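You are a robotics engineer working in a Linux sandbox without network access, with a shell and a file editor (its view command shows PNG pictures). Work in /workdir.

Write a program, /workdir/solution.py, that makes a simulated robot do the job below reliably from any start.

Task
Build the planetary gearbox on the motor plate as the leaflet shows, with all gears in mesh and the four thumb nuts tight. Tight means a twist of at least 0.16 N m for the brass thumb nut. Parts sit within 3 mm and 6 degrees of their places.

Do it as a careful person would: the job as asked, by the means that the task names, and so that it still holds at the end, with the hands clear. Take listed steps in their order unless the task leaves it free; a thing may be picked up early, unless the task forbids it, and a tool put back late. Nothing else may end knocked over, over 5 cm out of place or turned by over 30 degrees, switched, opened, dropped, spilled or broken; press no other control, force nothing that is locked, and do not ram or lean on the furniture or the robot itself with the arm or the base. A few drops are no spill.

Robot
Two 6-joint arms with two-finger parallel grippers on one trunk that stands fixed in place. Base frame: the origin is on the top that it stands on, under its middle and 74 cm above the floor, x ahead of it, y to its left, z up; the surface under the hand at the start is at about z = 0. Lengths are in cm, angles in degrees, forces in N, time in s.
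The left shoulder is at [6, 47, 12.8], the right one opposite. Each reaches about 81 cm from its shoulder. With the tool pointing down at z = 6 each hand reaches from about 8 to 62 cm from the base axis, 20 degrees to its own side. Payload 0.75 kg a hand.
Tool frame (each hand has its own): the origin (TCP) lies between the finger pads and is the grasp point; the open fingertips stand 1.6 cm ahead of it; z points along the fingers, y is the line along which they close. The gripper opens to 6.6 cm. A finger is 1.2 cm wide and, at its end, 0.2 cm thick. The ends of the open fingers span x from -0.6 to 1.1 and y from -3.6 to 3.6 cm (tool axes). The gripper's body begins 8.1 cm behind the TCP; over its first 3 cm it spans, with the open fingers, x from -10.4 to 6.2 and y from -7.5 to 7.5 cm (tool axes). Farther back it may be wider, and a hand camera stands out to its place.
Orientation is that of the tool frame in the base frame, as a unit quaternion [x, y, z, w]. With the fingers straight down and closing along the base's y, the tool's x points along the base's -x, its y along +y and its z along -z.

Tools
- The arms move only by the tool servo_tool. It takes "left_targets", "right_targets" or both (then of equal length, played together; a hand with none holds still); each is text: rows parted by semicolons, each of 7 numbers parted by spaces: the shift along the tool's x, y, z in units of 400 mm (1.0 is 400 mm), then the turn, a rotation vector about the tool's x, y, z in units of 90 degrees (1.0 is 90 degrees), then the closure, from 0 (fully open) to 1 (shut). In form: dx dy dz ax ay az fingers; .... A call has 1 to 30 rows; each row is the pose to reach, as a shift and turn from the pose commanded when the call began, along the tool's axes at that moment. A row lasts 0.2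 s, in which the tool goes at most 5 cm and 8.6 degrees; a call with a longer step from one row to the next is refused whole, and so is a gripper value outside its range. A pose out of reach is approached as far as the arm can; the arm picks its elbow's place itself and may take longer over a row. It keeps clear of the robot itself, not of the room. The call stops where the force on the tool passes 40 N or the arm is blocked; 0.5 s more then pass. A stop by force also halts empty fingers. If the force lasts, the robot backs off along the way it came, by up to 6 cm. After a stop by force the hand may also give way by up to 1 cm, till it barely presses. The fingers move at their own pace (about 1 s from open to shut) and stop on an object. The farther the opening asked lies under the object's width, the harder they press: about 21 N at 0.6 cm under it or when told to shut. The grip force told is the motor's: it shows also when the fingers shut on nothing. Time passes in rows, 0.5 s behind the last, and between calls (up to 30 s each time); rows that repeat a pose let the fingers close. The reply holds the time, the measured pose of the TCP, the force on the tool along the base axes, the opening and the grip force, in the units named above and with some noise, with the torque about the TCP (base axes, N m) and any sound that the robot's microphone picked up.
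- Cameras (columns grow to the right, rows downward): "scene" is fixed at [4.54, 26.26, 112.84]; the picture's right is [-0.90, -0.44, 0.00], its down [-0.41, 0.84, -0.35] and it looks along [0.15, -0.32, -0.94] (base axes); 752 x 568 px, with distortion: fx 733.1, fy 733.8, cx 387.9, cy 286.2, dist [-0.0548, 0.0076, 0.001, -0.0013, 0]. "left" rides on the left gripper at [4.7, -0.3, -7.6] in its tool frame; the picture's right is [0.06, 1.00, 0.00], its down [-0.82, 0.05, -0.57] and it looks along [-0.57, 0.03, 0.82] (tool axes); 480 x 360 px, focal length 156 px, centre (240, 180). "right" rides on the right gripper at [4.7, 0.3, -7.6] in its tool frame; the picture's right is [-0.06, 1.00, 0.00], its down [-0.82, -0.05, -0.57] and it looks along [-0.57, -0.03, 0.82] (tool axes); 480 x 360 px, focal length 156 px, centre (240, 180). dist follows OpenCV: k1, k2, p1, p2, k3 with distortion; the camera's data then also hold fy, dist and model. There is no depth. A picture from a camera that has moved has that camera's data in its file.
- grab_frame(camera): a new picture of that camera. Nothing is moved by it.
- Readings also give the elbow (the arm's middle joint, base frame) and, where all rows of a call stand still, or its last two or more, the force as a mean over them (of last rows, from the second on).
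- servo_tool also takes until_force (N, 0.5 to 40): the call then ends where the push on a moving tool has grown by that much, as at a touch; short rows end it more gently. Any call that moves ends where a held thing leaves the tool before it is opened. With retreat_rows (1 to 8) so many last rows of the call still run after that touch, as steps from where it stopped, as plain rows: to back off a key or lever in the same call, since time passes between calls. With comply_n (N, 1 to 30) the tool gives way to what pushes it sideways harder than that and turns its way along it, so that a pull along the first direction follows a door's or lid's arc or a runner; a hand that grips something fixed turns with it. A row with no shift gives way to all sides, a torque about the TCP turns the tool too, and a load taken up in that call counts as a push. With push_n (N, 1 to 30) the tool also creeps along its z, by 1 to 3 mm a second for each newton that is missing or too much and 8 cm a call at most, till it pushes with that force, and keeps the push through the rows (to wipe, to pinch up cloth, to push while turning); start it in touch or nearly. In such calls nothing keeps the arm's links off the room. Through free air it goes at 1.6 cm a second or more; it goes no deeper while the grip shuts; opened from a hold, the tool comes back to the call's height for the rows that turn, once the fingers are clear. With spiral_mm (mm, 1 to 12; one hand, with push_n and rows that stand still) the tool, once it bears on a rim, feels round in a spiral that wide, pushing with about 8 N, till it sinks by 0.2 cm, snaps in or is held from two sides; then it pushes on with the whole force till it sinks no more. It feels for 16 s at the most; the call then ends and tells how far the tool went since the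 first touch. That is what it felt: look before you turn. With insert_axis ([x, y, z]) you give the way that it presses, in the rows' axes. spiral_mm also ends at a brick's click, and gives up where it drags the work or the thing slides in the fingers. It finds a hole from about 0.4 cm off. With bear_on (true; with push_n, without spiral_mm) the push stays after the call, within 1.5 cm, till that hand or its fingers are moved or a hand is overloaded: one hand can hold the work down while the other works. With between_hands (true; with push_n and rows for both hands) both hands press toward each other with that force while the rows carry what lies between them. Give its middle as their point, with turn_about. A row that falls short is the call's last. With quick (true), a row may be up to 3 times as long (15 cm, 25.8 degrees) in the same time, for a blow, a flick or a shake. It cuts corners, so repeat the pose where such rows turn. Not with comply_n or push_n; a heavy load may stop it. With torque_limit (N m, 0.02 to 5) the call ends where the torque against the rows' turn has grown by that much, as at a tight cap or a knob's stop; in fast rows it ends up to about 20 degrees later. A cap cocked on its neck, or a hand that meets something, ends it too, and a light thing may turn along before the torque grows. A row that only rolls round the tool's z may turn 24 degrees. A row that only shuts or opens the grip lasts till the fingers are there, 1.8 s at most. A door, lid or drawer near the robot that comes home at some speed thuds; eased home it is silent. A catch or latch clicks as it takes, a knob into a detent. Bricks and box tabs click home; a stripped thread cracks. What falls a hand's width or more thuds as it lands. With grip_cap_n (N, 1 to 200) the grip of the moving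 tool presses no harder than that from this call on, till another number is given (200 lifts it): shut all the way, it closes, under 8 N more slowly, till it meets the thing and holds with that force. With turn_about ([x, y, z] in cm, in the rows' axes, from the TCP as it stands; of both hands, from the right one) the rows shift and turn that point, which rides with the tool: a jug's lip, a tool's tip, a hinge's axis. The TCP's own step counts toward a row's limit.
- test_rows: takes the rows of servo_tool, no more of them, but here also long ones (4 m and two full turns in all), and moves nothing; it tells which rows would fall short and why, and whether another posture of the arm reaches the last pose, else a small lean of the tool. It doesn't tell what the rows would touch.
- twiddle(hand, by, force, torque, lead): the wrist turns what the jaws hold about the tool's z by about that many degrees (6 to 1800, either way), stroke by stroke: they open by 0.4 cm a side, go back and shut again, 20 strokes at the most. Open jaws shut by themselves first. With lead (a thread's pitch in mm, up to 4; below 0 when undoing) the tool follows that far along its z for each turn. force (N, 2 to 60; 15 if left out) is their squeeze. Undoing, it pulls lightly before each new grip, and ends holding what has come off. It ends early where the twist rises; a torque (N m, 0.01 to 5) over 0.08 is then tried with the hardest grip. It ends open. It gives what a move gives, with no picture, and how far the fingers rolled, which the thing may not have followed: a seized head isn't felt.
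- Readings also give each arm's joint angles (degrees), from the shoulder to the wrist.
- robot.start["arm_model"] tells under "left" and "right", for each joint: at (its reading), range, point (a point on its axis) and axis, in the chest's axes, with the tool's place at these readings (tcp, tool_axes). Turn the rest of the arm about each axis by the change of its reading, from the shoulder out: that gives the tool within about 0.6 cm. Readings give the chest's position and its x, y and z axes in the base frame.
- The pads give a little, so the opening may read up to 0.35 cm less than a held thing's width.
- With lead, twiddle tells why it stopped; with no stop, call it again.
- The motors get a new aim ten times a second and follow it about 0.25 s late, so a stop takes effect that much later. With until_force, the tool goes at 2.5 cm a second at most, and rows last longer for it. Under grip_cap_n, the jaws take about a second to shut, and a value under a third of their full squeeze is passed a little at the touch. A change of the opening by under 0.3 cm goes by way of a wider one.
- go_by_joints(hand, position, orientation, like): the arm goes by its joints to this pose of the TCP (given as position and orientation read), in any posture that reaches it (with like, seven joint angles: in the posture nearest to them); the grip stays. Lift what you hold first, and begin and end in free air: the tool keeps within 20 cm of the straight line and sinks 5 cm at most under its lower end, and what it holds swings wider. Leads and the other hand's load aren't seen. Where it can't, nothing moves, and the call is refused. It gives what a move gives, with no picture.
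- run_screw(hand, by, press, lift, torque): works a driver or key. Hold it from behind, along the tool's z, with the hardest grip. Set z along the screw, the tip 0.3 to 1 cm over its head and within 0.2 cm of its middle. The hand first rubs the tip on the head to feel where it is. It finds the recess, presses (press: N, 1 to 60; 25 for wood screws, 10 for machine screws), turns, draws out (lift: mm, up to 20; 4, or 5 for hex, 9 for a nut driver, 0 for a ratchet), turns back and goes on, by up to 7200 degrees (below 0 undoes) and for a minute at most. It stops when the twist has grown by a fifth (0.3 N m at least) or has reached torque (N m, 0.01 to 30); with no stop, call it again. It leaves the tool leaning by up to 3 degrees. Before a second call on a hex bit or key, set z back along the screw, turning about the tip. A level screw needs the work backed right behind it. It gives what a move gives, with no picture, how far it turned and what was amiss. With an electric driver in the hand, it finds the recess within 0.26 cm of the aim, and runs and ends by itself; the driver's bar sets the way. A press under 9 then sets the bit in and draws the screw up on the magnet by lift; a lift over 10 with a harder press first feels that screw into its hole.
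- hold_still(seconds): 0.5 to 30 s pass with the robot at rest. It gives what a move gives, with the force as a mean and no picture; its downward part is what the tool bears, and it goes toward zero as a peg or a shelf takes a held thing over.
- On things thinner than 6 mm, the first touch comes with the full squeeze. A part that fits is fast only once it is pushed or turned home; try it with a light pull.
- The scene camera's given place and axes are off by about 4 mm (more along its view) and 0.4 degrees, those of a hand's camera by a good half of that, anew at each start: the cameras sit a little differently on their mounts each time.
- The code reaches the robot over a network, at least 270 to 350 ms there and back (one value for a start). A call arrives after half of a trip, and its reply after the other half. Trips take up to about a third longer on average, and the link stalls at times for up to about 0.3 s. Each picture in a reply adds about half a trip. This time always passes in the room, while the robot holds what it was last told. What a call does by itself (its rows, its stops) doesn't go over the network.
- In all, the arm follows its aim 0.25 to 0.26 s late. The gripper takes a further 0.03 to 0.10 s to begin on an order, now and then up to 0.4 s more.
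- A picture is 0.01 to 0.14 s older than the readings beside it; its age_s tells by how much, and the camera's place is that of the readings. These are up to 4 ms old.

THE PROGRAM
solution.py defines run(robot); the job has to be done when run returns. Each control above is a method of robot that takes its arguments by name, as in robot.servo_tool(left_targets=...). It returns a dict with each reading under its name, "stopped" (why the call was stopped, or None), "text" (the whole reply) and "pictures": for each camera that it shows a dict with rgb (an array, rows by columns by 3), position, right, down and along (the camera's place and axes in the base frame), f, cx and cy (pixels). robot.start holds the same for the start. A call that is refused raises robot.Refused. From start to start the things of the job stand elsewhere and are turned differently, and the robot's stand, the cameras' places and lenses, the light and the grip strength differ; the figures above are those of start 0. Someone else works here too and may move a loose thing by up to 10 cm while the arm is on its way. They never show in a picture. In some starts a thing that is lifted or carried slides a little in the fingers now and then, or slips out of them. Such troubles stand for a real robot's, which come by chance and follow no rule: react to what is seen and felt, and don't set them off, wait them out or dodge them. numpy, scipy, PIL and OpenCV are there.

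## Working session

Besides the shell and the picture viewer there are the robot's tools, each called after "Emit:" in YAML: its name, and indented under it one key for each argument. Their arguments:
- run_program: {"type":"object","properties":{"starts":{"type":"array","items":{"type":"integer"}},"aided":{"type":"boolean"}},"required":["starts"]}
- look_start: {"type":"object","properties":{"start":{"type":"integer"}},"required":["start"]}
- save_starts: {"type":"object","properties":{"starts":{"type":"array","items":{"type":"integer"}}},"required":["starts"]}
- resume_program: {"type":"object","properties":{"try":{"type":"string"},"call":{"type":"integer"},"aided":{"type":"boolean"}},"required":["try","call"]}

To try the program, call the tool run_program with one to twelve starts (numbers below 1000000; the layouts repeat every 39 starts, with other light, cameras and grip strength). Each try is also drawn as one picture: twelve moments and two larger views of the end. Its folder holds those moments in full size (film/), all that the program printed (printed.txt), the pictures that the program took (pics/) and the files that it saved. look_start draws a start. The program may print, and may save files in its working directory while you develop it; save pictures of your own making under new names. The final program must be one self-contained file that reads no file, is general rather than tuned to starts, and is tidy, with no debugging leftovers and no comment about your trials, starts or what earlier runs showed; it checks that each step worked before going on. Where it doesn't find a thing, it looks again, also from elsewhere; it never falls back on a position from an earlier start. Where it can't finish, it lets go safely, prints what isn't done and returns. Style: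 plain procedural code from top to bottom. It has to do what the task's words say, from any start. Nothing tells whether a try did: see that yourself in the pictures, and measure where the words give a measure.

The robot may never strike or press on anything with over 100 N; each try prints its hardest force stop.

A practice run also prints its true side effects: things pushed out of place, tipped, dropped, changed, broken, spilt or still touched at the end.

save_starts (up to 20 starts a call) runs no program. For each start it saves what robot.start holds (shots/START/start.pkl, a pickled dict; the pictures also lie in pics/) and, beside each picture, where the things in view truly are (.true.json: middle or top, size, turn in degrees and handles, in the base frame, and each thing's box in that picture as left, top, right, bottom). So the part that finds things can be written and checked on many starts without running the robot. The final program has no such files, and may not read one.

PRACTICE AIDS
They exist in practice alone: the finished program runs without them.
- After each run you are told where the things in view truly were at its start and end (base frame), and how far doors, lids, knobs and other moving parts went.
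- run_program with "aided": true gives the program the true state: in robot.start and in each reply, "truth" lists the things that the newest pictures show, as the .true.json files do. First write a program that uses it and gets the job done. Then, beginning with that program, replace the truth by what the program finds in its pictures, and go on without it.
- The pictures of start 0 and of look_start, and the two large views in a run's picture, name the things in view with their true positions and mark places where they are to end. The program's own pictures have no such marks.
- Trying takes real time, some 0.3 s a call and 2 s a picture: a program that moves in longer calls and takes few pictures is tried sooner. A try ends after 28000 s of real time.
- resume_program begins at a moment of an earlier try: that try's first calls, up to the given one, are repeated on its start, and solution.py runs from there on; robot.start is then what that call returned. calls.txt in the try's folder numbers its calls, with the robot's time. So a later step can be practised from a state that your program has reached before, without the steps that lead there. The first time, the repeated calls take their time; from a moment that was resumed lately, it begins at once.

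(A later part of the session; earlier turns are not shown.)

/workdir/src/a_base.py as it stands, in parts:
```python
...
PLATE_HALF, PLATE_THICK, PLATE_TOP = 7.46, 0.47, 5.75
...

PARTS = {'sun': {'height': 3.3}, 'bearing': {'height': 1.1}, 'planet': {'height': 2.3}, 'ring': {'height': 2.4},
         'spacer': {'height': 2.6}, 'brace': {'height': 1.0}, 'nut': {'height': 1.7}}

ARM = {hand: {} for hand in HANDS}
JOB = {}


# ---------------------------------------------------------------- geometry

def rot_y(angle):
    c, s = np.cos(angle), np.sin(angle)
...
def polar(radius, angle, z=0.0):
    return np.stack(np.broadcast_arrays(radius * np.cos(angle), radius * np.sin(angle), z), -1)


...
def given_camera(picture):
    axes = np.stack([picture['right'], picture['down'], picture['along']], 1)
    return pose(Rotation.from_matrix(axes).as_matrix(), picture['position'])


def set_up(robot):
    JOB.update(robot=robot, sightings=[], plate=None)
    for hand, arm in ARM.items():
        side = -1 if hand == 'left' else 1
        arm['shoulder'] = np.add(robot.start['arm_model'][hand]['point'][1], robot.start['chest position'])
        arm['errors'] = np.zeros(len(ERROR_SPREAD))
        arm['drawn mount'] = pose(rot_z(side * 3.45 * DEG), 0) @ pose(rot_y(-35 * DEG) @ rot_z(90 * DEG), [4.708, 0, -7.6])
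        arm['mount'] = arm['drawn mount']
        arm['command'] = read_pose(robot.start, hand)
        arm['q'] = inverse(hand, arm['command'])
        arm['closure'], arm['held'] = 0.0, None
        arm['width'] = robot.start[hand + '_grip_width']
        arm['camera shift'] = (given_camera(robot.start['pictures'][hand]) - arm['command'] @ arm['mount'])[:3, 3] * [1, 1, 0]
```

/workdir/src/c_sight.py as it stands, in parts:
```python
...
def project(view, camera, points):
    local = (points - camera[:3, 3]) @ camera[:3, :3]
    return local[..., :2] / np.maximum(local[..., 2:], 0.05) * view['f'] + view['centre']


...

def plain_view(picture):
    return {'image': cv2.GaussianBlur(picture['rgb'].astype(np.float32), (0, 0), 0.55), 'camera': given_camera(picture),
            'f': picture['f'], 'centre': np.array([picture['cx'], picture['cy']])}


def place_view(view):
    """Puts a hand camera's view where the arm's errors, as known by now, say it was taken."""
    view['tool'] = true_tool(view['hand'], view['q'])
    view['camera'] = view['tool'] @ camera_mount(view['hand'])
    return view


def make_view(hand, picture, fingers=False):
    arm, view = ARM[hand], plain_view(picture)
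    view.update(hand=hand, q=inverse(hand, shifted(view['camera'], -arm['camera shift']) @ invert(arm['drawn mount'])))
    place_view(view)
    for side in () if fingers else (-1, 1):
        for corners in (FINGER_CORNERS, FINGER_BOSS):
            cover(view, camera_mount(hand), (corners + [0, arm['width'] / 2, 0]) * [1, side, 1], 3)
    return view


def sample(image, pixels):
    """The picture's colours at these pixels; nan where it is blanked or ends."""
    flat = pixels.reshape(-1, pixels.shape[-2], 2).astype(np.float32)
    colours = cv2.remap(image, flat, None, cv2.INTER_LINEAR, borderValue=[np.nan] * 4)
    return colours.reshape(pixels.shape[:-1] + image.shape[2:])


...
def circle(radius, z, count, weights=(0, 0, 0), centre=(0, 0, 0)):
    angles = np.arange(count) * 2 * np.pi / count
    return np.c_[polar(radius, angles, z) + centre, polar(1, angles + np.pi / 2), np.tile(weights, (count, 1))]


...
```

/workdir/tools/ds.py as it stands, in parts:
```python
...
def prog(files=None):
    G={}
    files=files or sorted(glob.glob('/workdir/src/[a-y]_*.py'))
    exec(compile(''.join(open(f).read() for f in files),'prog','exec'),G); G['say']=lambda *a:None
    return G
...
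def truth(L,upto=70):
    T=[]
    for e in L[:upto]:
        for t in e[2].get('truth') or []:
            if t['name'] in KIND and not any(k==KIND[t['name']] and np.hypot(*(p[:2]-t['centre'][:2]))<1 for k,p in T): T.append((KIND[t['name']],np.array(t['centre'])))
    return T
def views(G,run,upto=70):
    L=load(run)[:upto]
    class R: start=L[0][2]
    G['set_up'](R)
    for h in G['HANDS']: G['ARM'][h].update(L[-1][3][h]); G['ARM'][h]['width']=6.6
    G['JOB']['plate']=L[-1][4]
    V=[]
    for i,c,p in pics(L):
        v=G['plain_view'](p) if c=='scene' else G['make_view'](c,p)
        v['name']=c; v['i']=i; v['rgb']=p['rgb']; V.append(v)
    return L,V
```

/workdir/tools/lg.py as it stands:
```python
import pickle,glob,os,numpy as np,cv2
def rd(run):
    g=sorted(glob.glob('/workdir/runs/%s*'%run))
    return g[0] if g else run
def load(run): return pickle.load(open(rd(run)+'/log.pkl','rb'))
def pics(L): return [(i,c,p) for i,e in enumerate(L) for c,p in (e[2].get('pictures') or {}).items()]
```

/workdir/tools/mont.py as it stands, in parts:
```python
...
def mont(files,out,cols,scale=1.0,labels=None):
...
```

View /workdir/view/a.png

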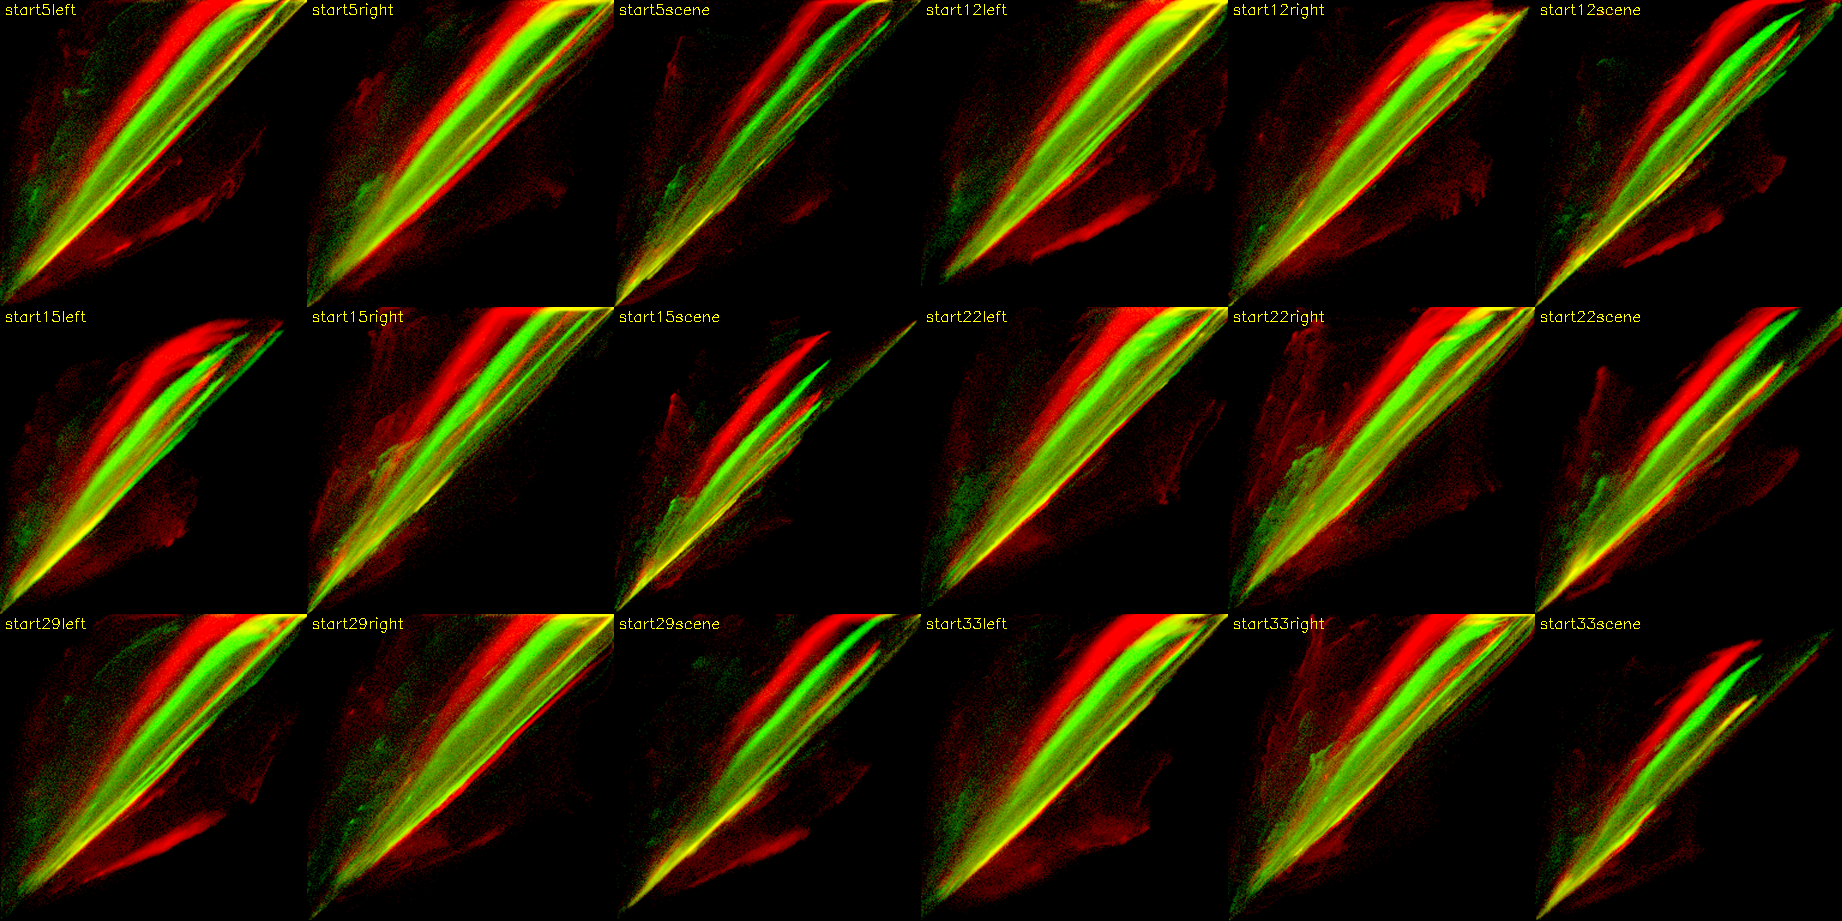

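```bash
cd /workdir; cp src/e_survey.py exp/old_e_survey.py; cat > src/e_survey.py <<'E'


# ---------------------------------------------------------------- finding things by their colours

def ground(view, pixels, z):
    """Where the rays through these pixels come down to the height z; nan for rays that stay high."""
    camera = view['camera']
    rays = (pixels - view['centre']) / view['f'] @ camera[:3, :2].T + camera[:3, 2]
    return camera[:3, 3] + rays * (z - camera[2, 3]) / np.where(rays[..., 2:] < -0.15, rays[..., 2:], np.nan)


def learn_wood(views):
    """The colour of the table's wood as each camera renders it, as ratios to its blue."""
    for name in {view['name'] for view in views}:
        grid = np.stack(np.meshgrid(np.arange(5, 42), np.arange(-60, 60), [0]), -1).reshape(1, -1, 3)
        colours = np.concatenate([sample(view['image'], project(view, view['camera'], grid))[0]
                                  for view in views if view['name'] == name])
        colours = colours[(colours[:, 2] > 50) & (colours[:, 0] < 215) & (colours[:, 0] > 1.22 * colours[:, 2])]
        JOB['wood'][name] = np.median(colours / colours[:, 2:], 0) if len(colours) > 30 else np.array([1.5, 1.28, 1])


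def colour_masks(view):
    """Sorts the pixels by how they differ from wood of the same blue and from the wood round them."""
    image = view['image'] + 3
    blue = image[..., 2]
    like = blue[..., None] * JOB['wood'][view['name']]
    like = np.where(like < 205, like, 205 + 50 * np.tanh((like - 205) / 50))
    warmth = (image[..., 0] - like[..., 0]) / (np.maximum(like[..., 0] - blue, 0) + 6)
    yellow = np.log(image[..., 1] / like[..., 1])
    red = np.log(image[..., 0] / like[..., 0]) - yellow
    light = np.log(image.mean(-1))
    wood = (warmth > -0.42) & (yellow < 0.25) & (abs(red) < 0.14) & (blue < 246) & (light > 3.5)
    weight = cv2.blur(np.float32(wood), (41, 41)) + 1e-3
    light -= (cv2.blur(np.float32(np.where(wood, light, 0)), (41, 41)) + 1e-3 * 5) / weight
    white = ((warmth < -0.55) | (blue >= 246)) & (red > -0.4) & (red < 0.05)
    return {'wood': wood & (light > -0.9), 'grey': white & (light < -0.2),
            'sun': (red > 0.2) & (yellow > 0.05), 'bearing': (red > 0.08) & (yellow < -0.03),
            'nut': (yellow > 0.28) & (red < 0.2), 'spacer': (light < -0.85) & (yellow < 0.15) & (abs(red) < 0.45),
            'planet': white & (light > -0.9), 'brace': white & (light > -0.5), 'ring': red < -0.45}


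def masks_of(view):
    """The colour masks of a view as pictures that are nan where it is blanked."""
    if 'masks' not in view:
        view['masks'] = {name: mask + 0 * view['image'][..., 0] for name, mask in colour_masks(view).items()}
    return view['masks']


def from_above(view, name, xs, ys, z):
    """A colour mask redrawn on a level grid."""
    points = np.dstack([*np.meshgrid(xs, ys, indexing='ij'), np.full((len(xs), len(ys)), z)])
    return sample(masks_of(view)[name], project(view, view['camera'], points))


def spot_plate(view, near, reach):
    """Where round this place the picture best shows a grey square of the plate's size with wood round it."""
    xs, ys = (np.arange(-half - 10, half + 10, 0.25) + middle for middle, half in zip(near, reach))
    grey, wood = (np.nan_to_num(from_above(view, name, xs, ys, PLATE_TOP)) for name in ('grey', 'wood'))
    inner, outer = (60, 60), (72, 72)
    border = (cv2.blur(wood, outer) * 72 ** 2 - cv2.blur(wood, inner) * 60 ** 2) / (72 ** 2 - 60 ** 2)
    score = (cv2.blur(grey - wood, inner) + 0.5 * border)[40:-40, 40:-40]
    row, column = np.unravel_index(score.argmax(), score.shape)
    return np.array([xs[row + 40], ys[column + 40], 0]), score.max()


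def silhouette(view, kind, place, margin=0.0):
    points = np.concatenate([polar(radius + margin, np.arange(24) * np.pi / 12, z) for radius, z in PARTS[kind]['profile']])
    return cv2.convexHull(np.float32(project(view, view['camera'], points + [*place[:2], 0])))[:, 0]


def centroid(outline):
    moments = cv2.moments(outline)
    return np.array([moments['m10'], moments['m01']]) / max(moments['m00'], 1e-6)


def find_parts(view):
    """The patches that have a part's colour, size and shape, and wood round them."""
    found, masks = [], masks_of(view)
    for kind, part in PARTS.items():
        mask = np.uint8(masks[kind] > 0)
        count, labels, boxes, middles = cv2.connectedComponentsWithStats(cv2.dilate(mask, np.ones((2, 2))))
        for label in np.flatnonzero(boxes[1:, 4] > 20) + 1:
            place = ground(view, middles[label], part['height'] / 2)
            distance = np.linalg.norm(place - view['camera'][:3, 3])
            if not (distance < 0.42 * view['f'] and -12 < place[0] < 80 and abs(place[1]) < 90):
                continue
            pixels = np.argwhere((labels == label) & (mask > 0))[:, None, ::-1]
            hull = cv2.convexHull(np.float32(pixels + [[0.4, 0], [-0.4, 0], [0, 0.4], [0, -0.4]]).reshape(-1, 2))[:, 0]
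            for _ in range(2):
                place += ground(view, centroid(hull), 1) - ground(view, centroid(silhouette(view, kind, place)), 1)
            if not np.isfinite(place).all():
                continue
            outline = silhouette(view, kind, place)
            shared, area = cv2.intersectConvexConvex(hull, outline)[0], cv2.contourArea(hull)
            match = shared / (area + cv2.contourArea(outline) - shared)
            round_it = np.nan_to_num(sample(masks['wood'], silhouette(view, kind, place, 0.3 + 2.5 * distance / view['f']))).mean()
            filled = len(pixels) / area
            if match > 0.5 and round_it > 0.5 and part['filled'][0] < filled < part['filled'][1]:
                found.append({'kind': kind, 'place': place * [1, 1, 0], 'score': match * round_it, 'distance': distance,
                              'dbg': (match, round_it, filled, area / cv2.contourArea(outline))})
    return found
E
python - <<'E'
import re
s=open('/workdir/src/a_base.py').read()
a=s.index("PARTS = {"); b=s.index("ARM = {")
s=s[:a]+'''PARTS = {
    'sun': {'height': 3.3, 'profile': [(1.7, 0), (1.7, 1.2), (0.94, 3.3)], 'filled': (0.3, 2)},
    'bearing': {'height': 1.1, 'profile': [(1.1, 0), (1.1, 1.1)], 'filled': (0.2, 2)},
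    'planet': {'height': 2.3, 'profile': [(2.45, 0), (2.45, 1.2), (1.48, 2.3)], 'filled': (0.3, 2)},
    'ring': {'height': 2.4, 'profile': [(7.15, 0), (7.15, 2.4)], 'filled': (0.1, 0.7)},
    'spacer': {'height': 2.6, 'profile': [(0.65, 0), (0.65, 2.6)], 'filled': (0.3, 2)},
    'brace': {'height': 1.0, 'profile': [(4.3, 0), (4.3, 1.0)], 'filled': (0.2, 0.8)},
    'nut': {'height': 1.7, 'profile': [(0.8, 0), (1.2, 0.72), (1.2, 1.7)], 'filled': (0.2, 2)}}

'''+s[b:]
s=s.replace("JOB.update(robot=robot, sightings=[], plate=None)","JOB.update(robot=robot, sightings=[], plate=None, wood={})")
open('/workdir/src/a_base.py','w').write(s)
s=open('/workdir/src/c_sight.py').read()
s=s.replace("""def plain_view(picture):
    return {'image': cv2.GaussianBlur(picture['rgb'].astype(np.float32), (0, 0), 0.55), 'camera': given_camera(picture),
            'f': picture['f'], 'centre': np.array([picture['cx'], picture['cy']])}
""","""def plain_view(name, picture):
    \"\"\"A picture, freed of its lens's distortion, with its camera where the robot says it is.\"\"\"
    image, f, centre = picture['rgb'].astype(np.float32), picture['f'], np.array([picture['cx'], picture['cy']])
    if picture.get('dist') is not None:
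        lens = np.array([[f, 0, centre[0]], [0, picture.get('fy', f), centre[1]], [0, 0, 1]])
        image = cv2.undistort(image, lens, np.array(picture['dist'], float), None, lens * [1, f / lens[1, 1], 1])
    return {'name': name, 'image': cv2.GaussianBlur(image, (0, 0), 0.55), 'camera': given_camera(picture), 'f': f, 'centre': centre}
""").replace("plain_view(picture)","plain_view(hand, picture)").replace("view.update(hand=hand, q=","view.update(q=").replace("view['hand']","view['name']")
open('/workdir/src/c_sight.py','w').write(s)
E
sed -i "s/G\['plain_view'\](p)/G['plain_view'](c,p)/" tools/ds.py
python -c "
import pickle; s=pickle.load(open('/workdir/shots/5/start.pkl','rb')); print({k:(v if k!='rgb' else 0) for k,v in s['pictures']['scene'].items()}); print({k:(v if k!='rgb' else 0) for k,v in s['pictures']['left'].items()})"
cat > tools/t9.py <<'E'
from ds import *
import time
G=prog()
allr=[]
for run in ['018_start%d'%s for s in (5,12,15,22,29,33)]:
    L,V=views(G,run); T=truth(L); G['learn_wood'](V)
    print(run,G['JOB']['wood'],len(T))
    hits=[[] for t in T]; fp=[]; t0=time.time()
    for v in V:
        for f in G['find_parts'](v):
            d=[np.hypot(*(f['place']-p)[:2]) if k==f['kind'] else 99 for k,p in T]
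            if min(d)<2.5: hits[int(np.argmin(d))].append((v['name'][0],min(d),f['score'])); allr.append((f['kind'],v['name']=='scene',min(d),*f['dbg']))
            else: fp.append((f['kind'],v['name'][0],v['i'],f['place'][:2],np.array(f['dbg'])))
    print(' time/view %.2f'%((time.time()-t0)/len(V)))
    print('  ',' '.join('%s:%s'%(k[:3],''.join(x[0] for x in h)) for (k,p),h in zip(T,hits)))
    for f in fp: print('   FP',*f)
for k in G['PARTS']:
  for sc in (0,1):
    a=np.array([r[2:] for r in allr if r[0]==k and r[1]==sc])
    if len(a): print(k,sc,len(a),'med',np.median(a,0),'p10',np.percentile(a,10,0),'p90',np.percentile(a,90,0))
E
cd tools; python t9.py
```

```text
{'position': array([ -56.76, -107.76,  123.03]), 'right': array([ 0.7626, -0.6469,  0.    ]), 'down': array([-0.4065, -0.4792, -0.7779]), 'along': array([ 0.5032,  0.5932, -0.6284]), 'f': 733.1, 'cx': 387.9, 'cy': 286.2, 'fy': 733.8, 'dist': array([-0.0548,  0.0076,  0.001 , -0.0013,  0.    ]), 'model': 'radial', 'age_s': 0.018, 'rgb': 0}
{'position': array([24.2 ,  2.64, 33.69]), 'right': array([-0.0551,  0.9983,  0.0173]), 'down': array([0.8215, 0.0355, 0.5691]), 'along': array([ 0.5676,  0.0455, -0.8221]), 'f': 156.5, 'cx': 240.0, 'cy': 180.0, 'age_s': 0.035, 'rgb': 0}
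018_start5 {'left': array([1.53, 1.32, 1.  ], dtype=float32), 'scene': array([1.54, 1.29, 1.  ], dtype=float32), 'right': array([1.4 , 1.25, 1.  ], dtype=float32)} 19
 time/view 0.11
   sun:rlrllllrr pla:srrrrrslll spa:srlllrlrrr bea:srrrrrrsl pla:rllrrlr spa:srlrrslllr bea:srlrrrsl pla:srllllrrllllr spa:srlrrrr bea:srlrrrsr pla:llrllrr spa:rrlllrr rin:slllrrsr bra:sllllsrrr nut:rr nut:sllllrrrrsllr bea:lrrrlllrrrr nut:srllllrrrrsllrrr nut:srllllslllrrrr
   FP planet s 0 [39.31 36.16] [0.56 0.7  0.58 1.78]
   FP spacer s 0 [ 32.76 -50.25] [0.53 0.53 1.02 1.14]
   FP spacer l 6 [23.79 51.69] [0.67 0.79 0.6  0.77]
   FP spacer l 8 [59.72  9.74] [0.77 0.54 0.55 1.03]
   FP spacer l 12 [ 22.7  -44.97] [0.54 1.   1.02 1.58]
   FP planet r 27 [37.29 35.84] [0.7  0.68 0.79 0.72]
   FP planet s 35 [39.33 36.15] [0.56 0.7  0.58 1.77]
   FP spacer s 35 [40.34 -4.46] [0.62 0.65 0.95 0.78]
   FP spacer s 35 [ 32.72 -50.28] [0.56 0.53 1.01 1.2 ]
   FP spacer l 38 [59.24 14.77] [0.57 0.69 0.77 0.65]
   FP bearing l 43 [ 22.67 -44.98] [0.58 0.7  0.45 0.69]
   FP planet r 51 [38.97 35.12] [0.55 0.77 0.6  1.83]
   FP planet r 58 [39.03 34.88] [0.65 0.87 0.65 1.47]
   FP planet r 60 [39.06 35.19] [0.6  0.79 0.64 1.66]
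   FP ring l 62 [25.1  21.32] [0.55 0.62 0.32 0.56]
   FP spacer l 62 [24.1  51.82] [0.68 0.77 0.46 1.47]
018_start12 {'left': array([1.4 , 1.23, 1.  ], dtype=float32), 'scene': array([1.49, 1.24, 1.  ], dtype=float32), 'right': array([1.39, 1.21, 1.  ], dtype=float32)} 19
 time/view 0.10
   sun:rrrsllllrr bea:srlllrrrrslllrrrr pla:srrrllll spa:srrrs bea:srrrrslrrrr pla:srlrrrrrslllrr spa:lrrslrrr bea:sllrsllllrr pla:srlllrslllrrrrl spa:rrsrrr bea:rrrsr pla:srlrrrrsllllrr spa:srlrrrsl rin:sllrrrsrrr bra:srllslrl nut:srsr nut:slllrslllrrr nut:slllls nut:llllslrr
   FP spacer s 0 [ 23.63 -53.68] [0.66 0.55 0.99 1.29]
   FP nut l 0 [24.67 43.35] [0.61 0.52 0.96 0.66]
   FP brace l 6 [49.79 46.07] [0.65 0.51 0.37 0.95]
   FP nut l 6 [24.55 43.39] [0.66 0.57 0.87 0.66]
   FP planet l 8 [34.56 19.11] [0.64 0.56 0.58 0.84]
   FP planet l 10 [36.13 20.86] [0.74 0.62 0.62 1.2 ]
   FP planet l 14 [37.11 19.43] [0.52 0.64 0.53 1.94]
   FP brace r 25 [17.53 11.53] [0.55 0.64 0.21 1.61]
   FP nut r 27 [24.22 44.48] [0.58 0.94 1.03 1.66]
   FP brace r 33 [ 29.93 -78.77] [0.54 0.54 0.72 0.62]
   FP ring l 42 [14.45  2.09] [0.52 0.6  0.27 0.54]
   FP spacer l 42 [ 22.82 -54.99] [0.52 0.76 1.1  0.77]
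   FP planet r 58 [37.41 19.01] [0.8  0.66 0.7  1.17]
   FP spacer l 60 [23.61 83.11] [0.61 0.62 0.4  0.72]
018_start15 {'left': array([1.59, 1.3 , 1.  ], dtype=float32), 'scene': array([1.48, 1.25, 1.  ], dtype=float32), 'right': array([1.6 , 1.31, 1.  ], dtype=float32)} 16
 time/view 0.09
   sun:ssl bea:sllslllr pla:sls spa:sls bea:slllslllllr pla:slllsl spa:slrsl bea:sllls pla:slllsllll spa:slslllrl bea:slllsllll pla:slls spa:slllsll rin:lllsl bra:sllll nut:sll
   FP nut s 0 [50.11 51.37] [0.83 0.57 0.95 0.83]
   FP nut s 0 [20.61 68.03] [0.94 1.   0.93 0.96]
   FP nut s 0 [13.61 56.97] [0.93 0.74 0.97 0.99]
   FP sun r 0 [ 37.51 -19.2 ] [0.76 1.   0.93 0.76]
   FP spacer r 0 [34.45 -8.56] [0.73 1.   0.72 0.73]
   FP spacer r 0 [38.3  -8.55] [0.72 0.99 0.66 0.72]
   FP spacer r 0 [48.32 -2.14] [0.53 0.56 0.91 0.96]
   FP planet l 0 [38.22 69.78] [0.56 0.55 0.56 1.8 ]
   FP nut l 0 [13.91 57.47] [0.91 1.   0.91 0.92]
   FP nut l 0 [21.1  68.56] [0.82 1.   0.76 0.82]
   FP nut l 0 [50.53 51.32] [0.64 1.   0.86 0.64]
   FP nut l 6 [20.98 68.74] [0.92 1.   0.88 0.92]
   FP spacer l 10 [ 22.93 -15.01] [0.61 1.   0.99 1.12]
   FP spacer l 12 [ 22.95 -14.73] [0.52 0.77 0.83 1.88]
   FP brace l 12 [-0.16  0.57] [0.66 0.54 0.5  0.86]
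   FP nut l 16 [50.53 51.46] [0.95 1.   0.92 0.97]
   FP nut l 18 [50.32 51.84] [0.91 0.65 0.77 0.92]
   FP bearing r 23 [ 16.93 -12.62] [0.5  1.   1.01 0.5 ]
   FP planet r 23 [17.19  3.95] [0.51 0.93 0.72 0.51]
   FP brace r 23 [ 54.3  -18.95] [0.61 0.74 0.64 0.68]
   FP bearing r 25 [ 26.98 -18.  ] [0.5  0.89 0.66 0.52]
   FP spacer r 25 [ 35.74 -23.3 ] [0.5  0.56 1.   1.98]
   FP spacer r 25 [39.97 -5.27] [0.74 0.69 0.57 0.74]
   FP bearing r 27 [21.23 -8.5 ] [0.82 1.   0.71 0.83]
   FP bearing r 27 [53.54 15.43] [0.63 1.   0.89 0.64]
   FP planet r 27 [21.07 11.54] [0.7  1.   0.78 0.7 ]
   FP planet r 27 [ 9.6  13.85] [0.63 1.   0.87 0.63]
   FP planet r 27 [20.73 20.94] [0.64 1.   0.84 0.64]
   FP spacer r 27 [47.49 -3.12] [0.89 0.96 0.79 1.  ]
   FP spacer r 27 [43.85 13.3 ] [0.78 1.   0.71 0.8 ]
   FP brace r 27 [ 4.03 -2.07] [0.77 0.55 0.44 1.1 ]
   FP nut r 27 [18.46 30.68] [0.62 1.   0.77 0.62]
   FP sun r 29 [ 41.6  -17.65] [0.86 1.   0.9  0.86]
   FP planet r 29 [20.02  8.03] [0.59 1.   0.8  0.59]
   FP planet r 29 [20.25 16.24] [0.54 1.   0.76 0.54]
   FP planet r 29 [57.98 -3.76] [0.57 1.   0.89 0.57]
   FP planet r 29 [54.76 14.64] [0.7  0.69 0.37 1.25]
   FP planet r 29 [67.03 19.95] [0.72 0.75 0.65 1.38]
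   FP spacer r 29 [38.41 -5.85] [0.83 1.   0.79 0.85]
   FP spacer r 29 [42.69 -5.35] [0.63 1.   0.81 0.67]
   FP brace r 29 [67.37 20.32] [0.57 0.61 0.58 0.58]
   FP nut s 35 [50.15 51.31] [0.86 1.   0.97 0.87]
   FP nut s 35 [20.56 68.42] [0.64 0.63 0.91 0.64]
   FP nut s 35 [13.6  56.97] [0.91 1.   0.99 0.93]
   FP nut l 37 [50.69 51.53] [0.77 1.   0.71 0.81]
   FP nut l 39 [50.65 51.43] [0.62 1.   0.69 0.63]
   FP spacer l 42 [ 22.9  -14.79] [0.52 0.88 0.89 1.34]
   FP planet l 44 [ 62.99 -14.01] [0.57 0.65 0.92 1.59]
   FP nut l 44 [50.52 51.43] [0.92 1.   0.54 0.94]
   FP ring l 46 [31.81 50.24] [0.68 0.65 0.31 0.75]
   FP nut l 46 [50.52 51.44] [0.82 1.   0.67 0.82]
   FP bearing r 50 [50.66 14.12] [0.64 1.   0.87 0.65]
   FP planet r 50 [20.24 20.21] [0.66 1.   0.8  0.66]
   FP planet r 50 [37.85 57.44] [0.66 1.   0.59 0.72]
   FP ring r 50 [30.63 43.99] [0.62 0.63 0.46 0.62]
   FP spacer r 50 [41.75 12.43] [0.78 1.   0.76 0.83]
   FP spacer r 50 [42.44 22.3 ] [0.58 0.64 0.48 1.2 ]
   FP spacer r 50 [46.71 26.37] [0.62 0.65 0.78 0.62]
   FP brace r 50 [62.4  18.69] [0.55 0.57 0.37 0.55]
   FP nut r 50 [18.7  29.43] [0.76 1.   0.73 0.76]
   FP nut r 50 [49.99 45.65] [0.55 1.   0.54 0.55]
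   FP planet r 52 [20.11 11.41] [0.63 0.65 0.78 0.64]
   FP planet r 52 [ 9.69 13.48] [0.63 1.   0.76 0.63]
   FP planet r 52 [20.02 20.07] [0.63 0.96 0.79 0.63]
   FP planet r 52 [36.79 56.15] [0.61 0.75 0.58 0.65]
   FP ring r 52 [29.94 43.51] [0.55 0.56 0.46 0.55]
   FP spacer r 52 [29.99 21.26] [0.53 0.62 0.62 0.97]
   FP spacer r 52 [45.46 26.24] [0.75 0.73 0.78 0.75]
   FP brace r 52 [10.68 48.79] [0.61 0.64 0.44 1.65]
   FP nut r 52 [18.61 28.82] [0.64 0.99 0.67 0.64]
   FP bearing r 54 [51.56 14.31] [0.53 1.   0.95 0.53]
   FP bearing r 54 [51.5  19.79] [0.5  1.   0.91 0.5 ]
   FP planet r 54 [20.23 20.93] [0.64 0.69 0.81 0.64]
   FP planet r 54 [64.29 -2.91] [0.89 1.   0.91 0.95]
   FP spacer r 54 [40.88 -4.37] [0.93 1.   0.9  1.02]
   FP spacer r 54 [45.75 -4.14] [0.9  1.   0.85 1.03]
   FP spacer r 54 [42.08 12.63] [0.77 1.   0.71 0.78]
   FP spacer r 54 [43.1  22.84] [0.52 0.63 0.57 1.56]
   FP nut r 54 [18.42 30.13] [0.8  1.   0.66 0.8 ]
   FP nut r 54 [16.92 47.21] [0.58 0.82 0.53 0.58]
   FP nut r 54 [22.81 55.79] [0.54 1.   0.41 0.54]
   FP nut r 54 [50.49 46.89] [0.57 0.97 0.62 0.57]
   FP bearing r 56 [50.43 14.49] [0.62 1.   0.93 0.62]
   FP bearing r 56 [50.46 19.86] [0.52 1.   0.99 0.52]
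   FP planet r 56 [20.08 20.4 ] [0.64 1.   0.77 0.64]
   FP planet r 56 [37.24 57.08] [0.51 1.   0.7  0.52]
   FP ring r 56 [30.17 44.02] [0.56 0.52 0.45 0.56]
   FP spacer r 56 [41.54 12.69] [0.8  1.   0.84 0.83]
   FP spacer r 56 [46.53 26.81] [0.55 0.58 0.89 0.55]
   FP nut r 56 [18.52 29.42] [0.73 1.   0.71 0.73]
   FP nut r 56 [49.46 45.62] [0.65 1.   0.63 0.65]
   FP bearing r 58 [50.66 13.45] [0.51 1.   0.97 0.51]
   FP bearing r 58 [50.95 18.71] [0.5  1.   0.93 0.5 ]
   FP planet r 58 [10.08 13.75] [0.5  0.65 0.79 0.5 ]
   FP planet r 58 [20.59 10.64] [0.72 0.77 0.78 0.72]
   FP planet r 58 [62.18 -2.74] [0.87 0.75 0.84 0.89]
   FP planet r 58 [20.62 19.79] [0.67 1.   0.81 0.67]
   FP ring r 58 [31.27 43.63] [0.66 0.81 0.45 0.66]
   FP spacer r 58 [42.11 11.85] [0.67 1.   0.79 0.67]
   FP spacer r 58 [42.29 21.51] [0.57 0.64 0.59 1.27]
   FP spacer r 58 [47.   25.48] [0.5  0.7  0.56 0.5 ]
   FP brace r 58 [ 9.81 34.33] [0.55 0.53 0.53 0.89]
   FP brace r 58 [ 7.56 46.01] [0.62 0.63 0.57 0.74]
   FP nut r 58 [18.94 29.19] [0.7  1.   0.77 0.7 ]
   FP nut l 61 [21.07 68.63] [0.91 1.   0.74 0.99]
   FP nut l 61 [23.29 85.01] [0.53 0.78 0.93 1.89]
   FP nut l 61 [50.38 51.34] [0.79 1.   0.81 0.79]
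018_start22 {'left': array([1.48, 1.26, 1.  ], dtype=float32), 'scene': array([1.4 , 1.25, 1.  ], dtype=float32), 'right': array([1.48, 1.27, 1.  ], dtype=float32)} 17
 time/view 0.11
   sun:srllrrsllllrrrr bea:srlrrs pla:srlllrrrrslllrrrr spa:sllrrsllllr bea:srllrs pla:srlllrrsllllrrrr spa:sllrrsl bea:srlrrsr pla:srrrrrs spa:sllrsllrrrrr bea:sllrrsllrrrr pla:srllllrrrsllrrr spa:slllrrs rin:slrrslrrrr bra:sllllslrrrrl nut:slllsl nut:sr
   FP spacer s 0 [ 44.22 -15.33] [0.6  0.69 0.88 1.53]
   FP nut s 0 [51.46 47.07] [0.94 1.   0.95 0.94]
   FP spacer l 6 [60.25 24.97] [0.52 0.59 0.52 0.59]
   FP nut l 6 [44.98 34.96] [0.76 1.   0.81 0.76]
   FP nut l 8 [44.95 34.75] [0.66 1.   0.96 0.66]
   FP spacer l 10 [59.82 33.46] [0.62 0.64 0.59 1.26]
   FP brace l 10 [63.23 29.38] [0.61 0.54 0.6  0.61]
   FP nut l 10 [45.06 34.64] [0.8  1.   0.79 0.8 ]
   FP spacer l 12 [ 23.51 -24.26] [0.57 1.   1.02 1.38]
   FP spacer l 14 [ 23.96 -24.12] [0.55 1.   0.97 1.62]
   FP spacer l 16 [54.96 32.62] [0.73 0.5  0.54 1.2 ]
   FP nut l 16 [50.93 46.42] [0.94 1.   0.98 0.95]
   FP spacer r 25 [ 23.29 -24.82] [0.58 1.   1.01 1.72]
   FP brace r 29 [12.02 26.86] [0.51 0.63 0.23 0.69]
   FP brace r 29 [68.02 17.19] [0.64 0.61 0.73 1.09]
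   FP spacer s 35 [36.93 55.89] [0.56 0.72 0.79 0.87]
   FP nut s 35 [51.44 47.07] [0.95 1.   0.94 0.96]
   FP nut s 35 [45.42 35.46] [0.94 1.   0.94 0.96]
   FP planet l 37 [36.9  36.22] [0.65 0.54 0.69 0.98]
   FP nut l 37 [50.73 45.64] [0.53 0.64 0.52 0.54]
   FP nut l 37 [44.97 34.69] [0.88 1.   0.84 0.89]
   FP planet l 39 [32.95 37.13] [0.68 0.57 0.53 1.  ]
   FP nut l 39 [45.02 34.69] [0.78 1.   0.76 0.78]
   FP nut l 39 [50.95 46.24] [0.62 0.75 0.74 0.62]
   FP spacer l 42 [ 23.83 -24.33] [0.54 0.86 0.96 1.29]
   FP nut l 44 [45.02 34.78] [0.92 1.   0.73 0.93]
   FP nut l 46 [51.02 46.26] [0.82 1.   0.77 0.82]
   FP nut l 46 [45.06 34.68] [0.79 1.   0.88 0.79]
   FP nut r 50 [45.04 34.86] [0.51 0.82 1.04 0.51]
   FP spacer r 56 [62.07 10.48] [0.58 0.61 0.79 1.18]
   FP planet l 61 [33.92 37.34] [0.56 0.59 0.55 1.79]
   FP planet l 61 [60.89 74.53] [0.66 0.57 0.93 0.95]
   FP nut l 61 [23.65 75.06] [0.52 0.72 0.96 1.92]
   FP nut l 61 [50.91 46.27] [0.65 1.   1.   0.65]
018_start29 {'left': array([1.46, 1.24, 1.  ], dtype=float32), 'scene': array([1.44, 1.23, 1.  ], dtype=float32), 'right': array([1.39, 1.22, 1.  ], dtype=float32)} 16
 time/view 0.12
   sun:slrsllllr bea:sllrrsllllr pla:srrrrrslllrr spa:srrrsllllr bea:slrrsll pla:srrrrslll spa:srlrrsllr bea:srs pla:slrrslr spa:srlrrsllrr bea:srllrrslllllrrrr pla:srlrrrslllr spa:srlrrrsllr rin:sllrrsr bra:slllslrl nut:slllrrslrrrr
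   FP bearing s 0 [21.56 82.36] [0.5  0.54 0.94 0.7 ]
   FP brace s 0 [ 29.87 -64.8 ] [0.52 0.57 0.6  0.67]
   FP nut s 0 [55.75 20.54] [0.9  1.   0.98 0.9 ]
   FP nut s 0 [22.77 -8.85] [0.93 1.   1.   0.95]
   FP nut s 0 [21.84 -0.86] [0.96 1.   0.98 0.97]
   FP spacer r 0 [ 23.65 -54.31] [0.55 0.57 0.94 1.83]
   FP spacer l 0 [53.01 11.2 ] [0.52 0.65 0.85 0.81]
   FP planet l 8 [31.65 21.24] [0.56 0.62 0.48 0.74]
   FP nut l 8 [20.23 -0.4 ] [0.93 1.   0.66 0.94]
   FP nut l 8 [21.25 -8.36] [0.84 0.68 0.65 0.87]
   FP nut l 8 [53.61 21.05] [0.7  1.   0.86 0.7 ]
   FP planet l 10 [32.71 19.96] [0.6  0.53 0.51 1.51]
   FP nut l 10 [22.93 43.68] [0.75 0.58 0.96 1.33]
   FP nut l 10 [20.33 -0.81] [0.81 1.   0.83 0.81]
   FP nut l 10 [21.14 -8.75] [0.69 1.   0.74 0.69]
   FP planet l 12 [ 29.87 -18.9 ] [0.58 0.57 0.8  0.78]
   FP nut l 12 [20.18 -0.61] [0.96 1.   0.92 1.03]
   FP nut l 12 [21.09 -8.53] [0.89 1.   0.88 0.89]
   FP nut l 14 [20.41 -0.21] [0.94 1.   0.81 0.98]
   FP nut l 14 [21.31 -8.13] [0.96 1.   0.8  0.98]
   FP nut l 14 [53.69 21.04] [0.93 1.   0.89 0.95]
   FP nut l 16 [53.66 21.53] [0.94 1.   0.82 0.98]
   FP nut r 23 [21.2  -8.17] [0.83 1.   0.79 0.83]
   FP nut r 23 [20.31 -0.22] [0.85 1.   0.69 0.86]
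   FP planet r 25 [ 19.43 -25.55] [0.5  0.94 0.8  0.76]
   FP planet r 25 [ 18.57 -13.34] [0.61 0.9  0.78 1.46]
   FP brace r 25 [ 10.92 -28.45] [0.51 0.59 0.78 1.43]
   FP nut r 25 [21.11 -8.33] [0.67 1.   1.03 0.67]
   FP nut r 25 [20.26 -0.37] [0.62 1.   1.   0.62]
   FP nut r 27 [21.04 -8.1 ] [0.94 1.   0.98 0.96]
   FP nut r 27 [20.11 -0.21] [0.93 1.   0.97 0.93]
   FP nut r 27 [22.49 45.15] [0.62 0.96 1.02 1.56]
   FP nut r 29 [20.37 -0.33] [0.91 0.7  0.93 0.92]
   FP nut r 29 [53.84 20.99] [0.56 1.   0.74 0.56]
   FP brace r 33 [ 30.92 -78.79] [0.52 0.54 0.76 0.56]
   FP nut s 35 [55.75 20.55] [0.88 1.   0.96 0.89]
   FP nut s 35 [22.77 -8.85] [0.93 1.   1.   0.95]
   FP nut s 35 [21.84 -0.86] [0.96 1.   1.01 0.98]
   FP nut l 38 [53.76 20.71] [0.73 0.64 0.64 0.79]
   FP nut l 38 [21.22 -8.32] [0.93 1.   0.84 0.95]
   FP planet l 40 [33.56 19.82] [0.52 0.57 0.61 1.92]
   FP nut l 40 [53.5  20.91] [0.77 0.68 0.59 0.79]
   FP spacer l 42 [ 23.25 -54.72] [0.52 0.81 1.01 1.54]
   FP nut l 42 [21.2  -8.26] [0.95 1.   0.83 0.97]
   FP brace l 44 [ 55.29 -28.08] [0.51 0.65 0.29 0.71]
   FP nut l 44 [21.29 -8.29] [0.92 0.69 0.83 0.98]
   FP nut l 46 [21.24 -8.31] [0.95 1.   0.88 0.96]
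   FP planet r 49 [36.02 19.71] [0.54 0.57 0.71 0.6 ]
   FP brace r 49 [19.28 -7.81] [0.61 0.53 0.71 0.72]
   FP nut r 49 [20.31 -0.34] [0.93 1.   0.91 0.93]
   FP nut r 49 [53.85 20.97] [0.72 1.   0.76 0.72]
   FP nut r 51 [20.39 -0.4 ] [0.83 1.   0.77 0.83]
   FP nut r 56 [20.27 -0.36] [0.93 1.   0.69 0.93]
   FP nut r 56 [54.1  21.17] [0.61 1.   0.75 0.61]
   FP planet r 58 [33.97 20.47] [0.62 0.6  0.67 1.6 ]
   FP nut r 58 [21.21 -8.24] [0.89 1.   0.97 0.9 ]
   FP nut r 58 [20.28 -0.4 ] [0.85 1.   0.84 0.85]
   FP nut r 58 [53.89 21.16] [0.53 1.   0.96 0.53]
   FP nut l 60 [23.14 44.12] [0.65 0.84 0.54 1.17]
018_start33 {'left': array([1.5 , 1.28, 1.  ], dtype=float32), 'scene': array([1.43, 1.25, 1.  ], dtype=float32), 'right': array([1.5 , 1.27, 1.  ], dtype=float32)} 16
 time/view 0.09
   sun:sllrrrslll bea:srlllrrrslrrrrr pla:srllllrrrrsl spa:srllrsl bea:slllslllrr pla:sllrrrslrrrr spa:srrrrsll bea:slllrrslllrrrr pla:srllllrrrsllllrrrr spa:sllrsrrrr bea:srlllrrrsr pla:srrrrs spa:slllrrslllr rin:sllllslrrrrl bra:slllsrrl nut:sllrrslrrrr
   FP nut s 0 [53.1 54.9] [0.83 0.91 0.78 0.83]
   FP nut s 0 [54.81 43.44] [0.83 1.   0.75 0.84]
   FP nut s 0 [49.19 20.85] [0.89 1.   0.77 0.89]
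   FP nut l 0 [47.73 21.07] [0.86 1.   0.88 0.87]
   FP spacer l 6 [24.62 66.05] [0.53 0.81 0.87 0.57]
   FP nut l 6 [47.76 21.21] [0.85 1.   0.62 0.86]
   FP nut l 8 [53.31 43.57] [0.84 0.75 0.84 0.84]
   FP nut l 8 [47.69 20.98] [0.77 1.   0.78 0.77]
   FP nut l 10 [47.76 21.06] [0.76 0.64 0.62 0.76]
   FP spacer l 12 [ 23.02 -29.41] [0.5  1.   1.01 1.72]
   FP bearing l 14 [ 23.4  -29.45] [0.54 0.56 0.53 0.65]
   FP spacer l 14 [58.15 27.14] [0.54 0.65 0.78 0.6 ]
   FP spacer l 14 [ 23.24 -28.96] [0.5  0.65 0.95 1.81]
   FP nut l 14 [47.83 21.02] [0.94 1.   0.92 0.95]
   FP nut l 16 [47.91 21.26] [0.95 1.   0.81 0.97]
   FP nut l 16 [51.74 55.21] [0.93 1.   0.91 0.95]
   FP nut l 16 [53.42 43.73] [0.96 1.   0.95 1.  ]
   FP nut l 18 [51.57 55.38] [0.93 1.   0.86 0.95]
   FP planet r 23 [19.29  7.77] [0.67 0.91 0.7  1.12]
   FP brace r 23 [ 57.2  -30.58] [0.69 0.79 0.7  0.85]
   FP brace r 27 [ 4.42 40.9 ] [0.57 0.61 0.71 1.02]
   FP spacer s 35 [ 31.44 -37.68] [0.71 0.51 0.94 1.23]
   FP nut s 35 [53.07 54.9 ] [0.82 1.   0.77 0.82]
   FP nut s 35 [54.78 43.4 ] [0.87 1.   0.74 0.87]
   FP nut s 35 [49.15 20.79] [0.86 1.   0.74 0.86]
   FP ring l 37 [41.62 30.3 ] [0.5  0.54 0.34 0.53]
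   FP nut l 37 [47.82 21.02] [0.89 1.   0.8  0.9 ]
   FP nut l 39 [47.73 21.  ] [0.89 1.   0.68 0.9 ]
   FP nut l 44 [47.97 21.05] [0.79 1.   0.67 0.83]
   FP nut l 46 [53.56 43.69] [0.83 1.   0.66 0.91]
   FP nut l 46 [47.67 21.1 ] [0.8  0.68 0.65 0.81]
   FP nut r 50 [47.74 21.  ] [0.71 0.86 0.85 0.71]
   FP nut r 50 [53.45 43.65] [0.53 1.   1.05 0.53]
   FP planet r 52 [35.18 56.85] [0.62 0.91 0.72 1.35]
   FP nut r 52 [47.8  20.99] [0.8  1.   0.75 0.8 ]
   FP brace r 54 [57.5  -4.71] [0.6  0.52 0.33 0.83]
   FP nut r 54 [47.74 21.  ] [0.74 1.   0.73 0.74]
   FP nut r 54 [53.38 43.69] [0.56 1.   0.97 0.56]
   FP planet r 56 [35.02 56.8 ] [0.62 0.88 0.69 1.33]
   FP nut r 56 [47.59 21.05] [0.66 0.68 0.64 0.66]
   FP nut r 56 [53.52 43.73] [0.57 1.   0.86 0.57]
   FP nut r 56 [51.81 55.31] [0.53 1.   0.72 0.53]
   FP nut r 58 [47.75 21.02] [0.67 1.   0.8  0.67]
   FP nut l 60 [53.3  43.58] [0.81 1.   0.82 0.81]
   FP nut l 60 [51.48 55.06] [0.84 1.   0.84 0.84]
sun 0 47 med [0.54 0.81 1.   0.93 0.81] p10 [0.22 0.6  0.63 0.89 0.61] p90 [1.   0.89 1.   0.97 0.89]
sun 1 9 med [0.74 0.87 1.   0.97 0.87] p10 [0.43 0.75 1.   0.94 0.75] p90 [1.39 0.9  1.   0.98 0.9 ]
bearing 0 185 med [0.41 0.64 1.   0.92 0.64] p10 [0.14 0.54 0.81 0.74 0.54] p90 [0.75 0.78 1.   1.01 0.79]
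bearing 1 45 med [0.79 0.79 1.   0.97 0.79] p10 [0.37 0.65 0.99 0.83 0.66] p90 [1.6  0.84 1.   1.01 0.85]
planet 0 210 med [0.42 0.76 1.   0.94 0.76] p10 [0.18 0.68 0.69 0.86 0.68] p90 [0.81 0.86 1.   0.98 0.86]
planet 1 42 med [0.74 0.83 1.   0.94 0.83] p10 [0.37 0.76 0.98 0.9  0.77] p90 [1.63 0.87 1.   0.97 0.88]
ring 0 41 med [0.64 0.88 0.77 0.35 0.89] p10 [0.23 0.77 0.62 0.25 0.8 ] p90 [1.48 0.97 1.   0.42 0.97]
ring 1 11 med [1.27 0.93 1.   0.29 0.93] p10 [0.47 0.9  0.81 0.22 0.91] p90 [1.49 0.96 1.   0.45 0.96]
spacer 0 153 med [0.43 0.7  1.   0.87 0.71] p10 [0.24 0.56 0.71 0.67 0.57] p90 [0.7  0.84 1.   0.97 0.87]
spacer 1 42 med [0.68 0.73 1.   0.96 0.73] p10 [0.37 0.64 1.   0.86 0.64] p90 [1.52 0.8  1.   1.03 0.8 ]
brace 0 39 med [0.5  0.78 1.   0.54 0.8 ] p10 [0.2  0.63 0.7  0.49 0.64] p90 [0.85 0.82 1.   0.64 0.86]
brace 1 11 med [0.87 0.81 1.   0.57 0.86] p10 [0.35 0.72 1.   0.49 0.73] p90 [1.68 0.83 1.   0.63 0.9 ]
nut 0 88 med [0.47 0.85 1.   0.79 0.86] p10 [0.21 0.62 0.7  0.64 0.62] p90 [0.98 0.95 1.   0.99 0.98]
nut 1 21 med [0.47 0.9  1.   0.83 0.9 ] p10 [0.22 0.78 1.   0.77 0.78] p90 [1.25 0.94 1.   0.94 0.96]
```

```bash
cd /workdir; tail -7 runs/018_start15/trace.txt; cat > tools/t10.py <<'E'
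from ds import *
G=prog()
L,V=views(G,'018_start15'); G['learn_wood'](V)
ims=[]
for v in [v for v in V if v['name']=='right' and v['i']>45]:
    place,score=G['spot_plate'](v,G['JOB']['plate'],(8,8))
    cam=G['invert'](G['plate_frame'](place))@v['camera']
    im=cv2.resize(v['rgb'][...,::-1],None,fx=2,fy=2,interpolation=cv2.INTER_CUBIC)
    for p in G['project'](v,cam,G['plate_edges'](cam)[:,:3]): cv2.circle(im,tuple((p*2+.5).astype(int)),1,(0,0,255),-1)
    f=G['fit_plate'](v,cam,(12,8,4,2,2),np.r_[[.08]*3,[1.5]*3])
    for p in G['project'](v,f['camera'],G['plate_edges'](f['camera'])[:,:3]): cv2.circle(im,tuple((p*2+.5).astype(int)),1,(0,255,0),-1)
    print(place,score,f['share'],v['camera'][:3,3]); ims.append(im[100:500,230:730])
mont(ims,'/workdir/view/a.png',3)
E
cd tools; rm -f ../view/a.png; python t10.py
```

```text
  46 left [ 0.03  0.14 -0.04 -1.09  0.6   1.08] [33.23 29.68 -0.01]
  50 right plate [33.98 24.68  0.  ] 0.74 [ 4.29 -4.92 -2.62  4.29  2.36  0.6 ] 4 0.56
  52 right plate [40.23 37.43  0.  ] 0.12 [-0.2  -1.46  0.83 -0.04 -0.01 -0.42] 3 0.35
  54 right plate [34.98 27.68  0.  ] 1.08 [-3.27  0.09  1.52  0.04 -1.76  0.07] 3 0.57
  56 right plate [34.23 25.93  0.  ] 0.87 [ 0.02 -3.5  -3.02  2.97  0.19  0.41] 3 0.44
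  58 right plate [34.23 23.93  0.  ] 0.73 [ 3.32 -2.33 -1.13  2.96  1.98  0.59] 3 0.49
  58 right [0. 0. 0. 0. 0. 0.] [33.23 29.68 -0.01]
[34.98 26.93  0.  ] 0.85842746 0.54 [23.23  2.54 29.31]
[34.73 26.93  0.  ] 0.6935551 0.657608695652174 [27.7   2.8  25.94]
[34.98 27.43  0.  ] 0.8623704 0.5752688172043011 [20.45  5.49 25.85]
[34.48 26.68  0.  ] 0.8039851 0.56 [24.15  4.25 26.05]
[35.23 26.43  0.  ] 0.8644984 0.545 [22.16 -1.22 34.55]
```

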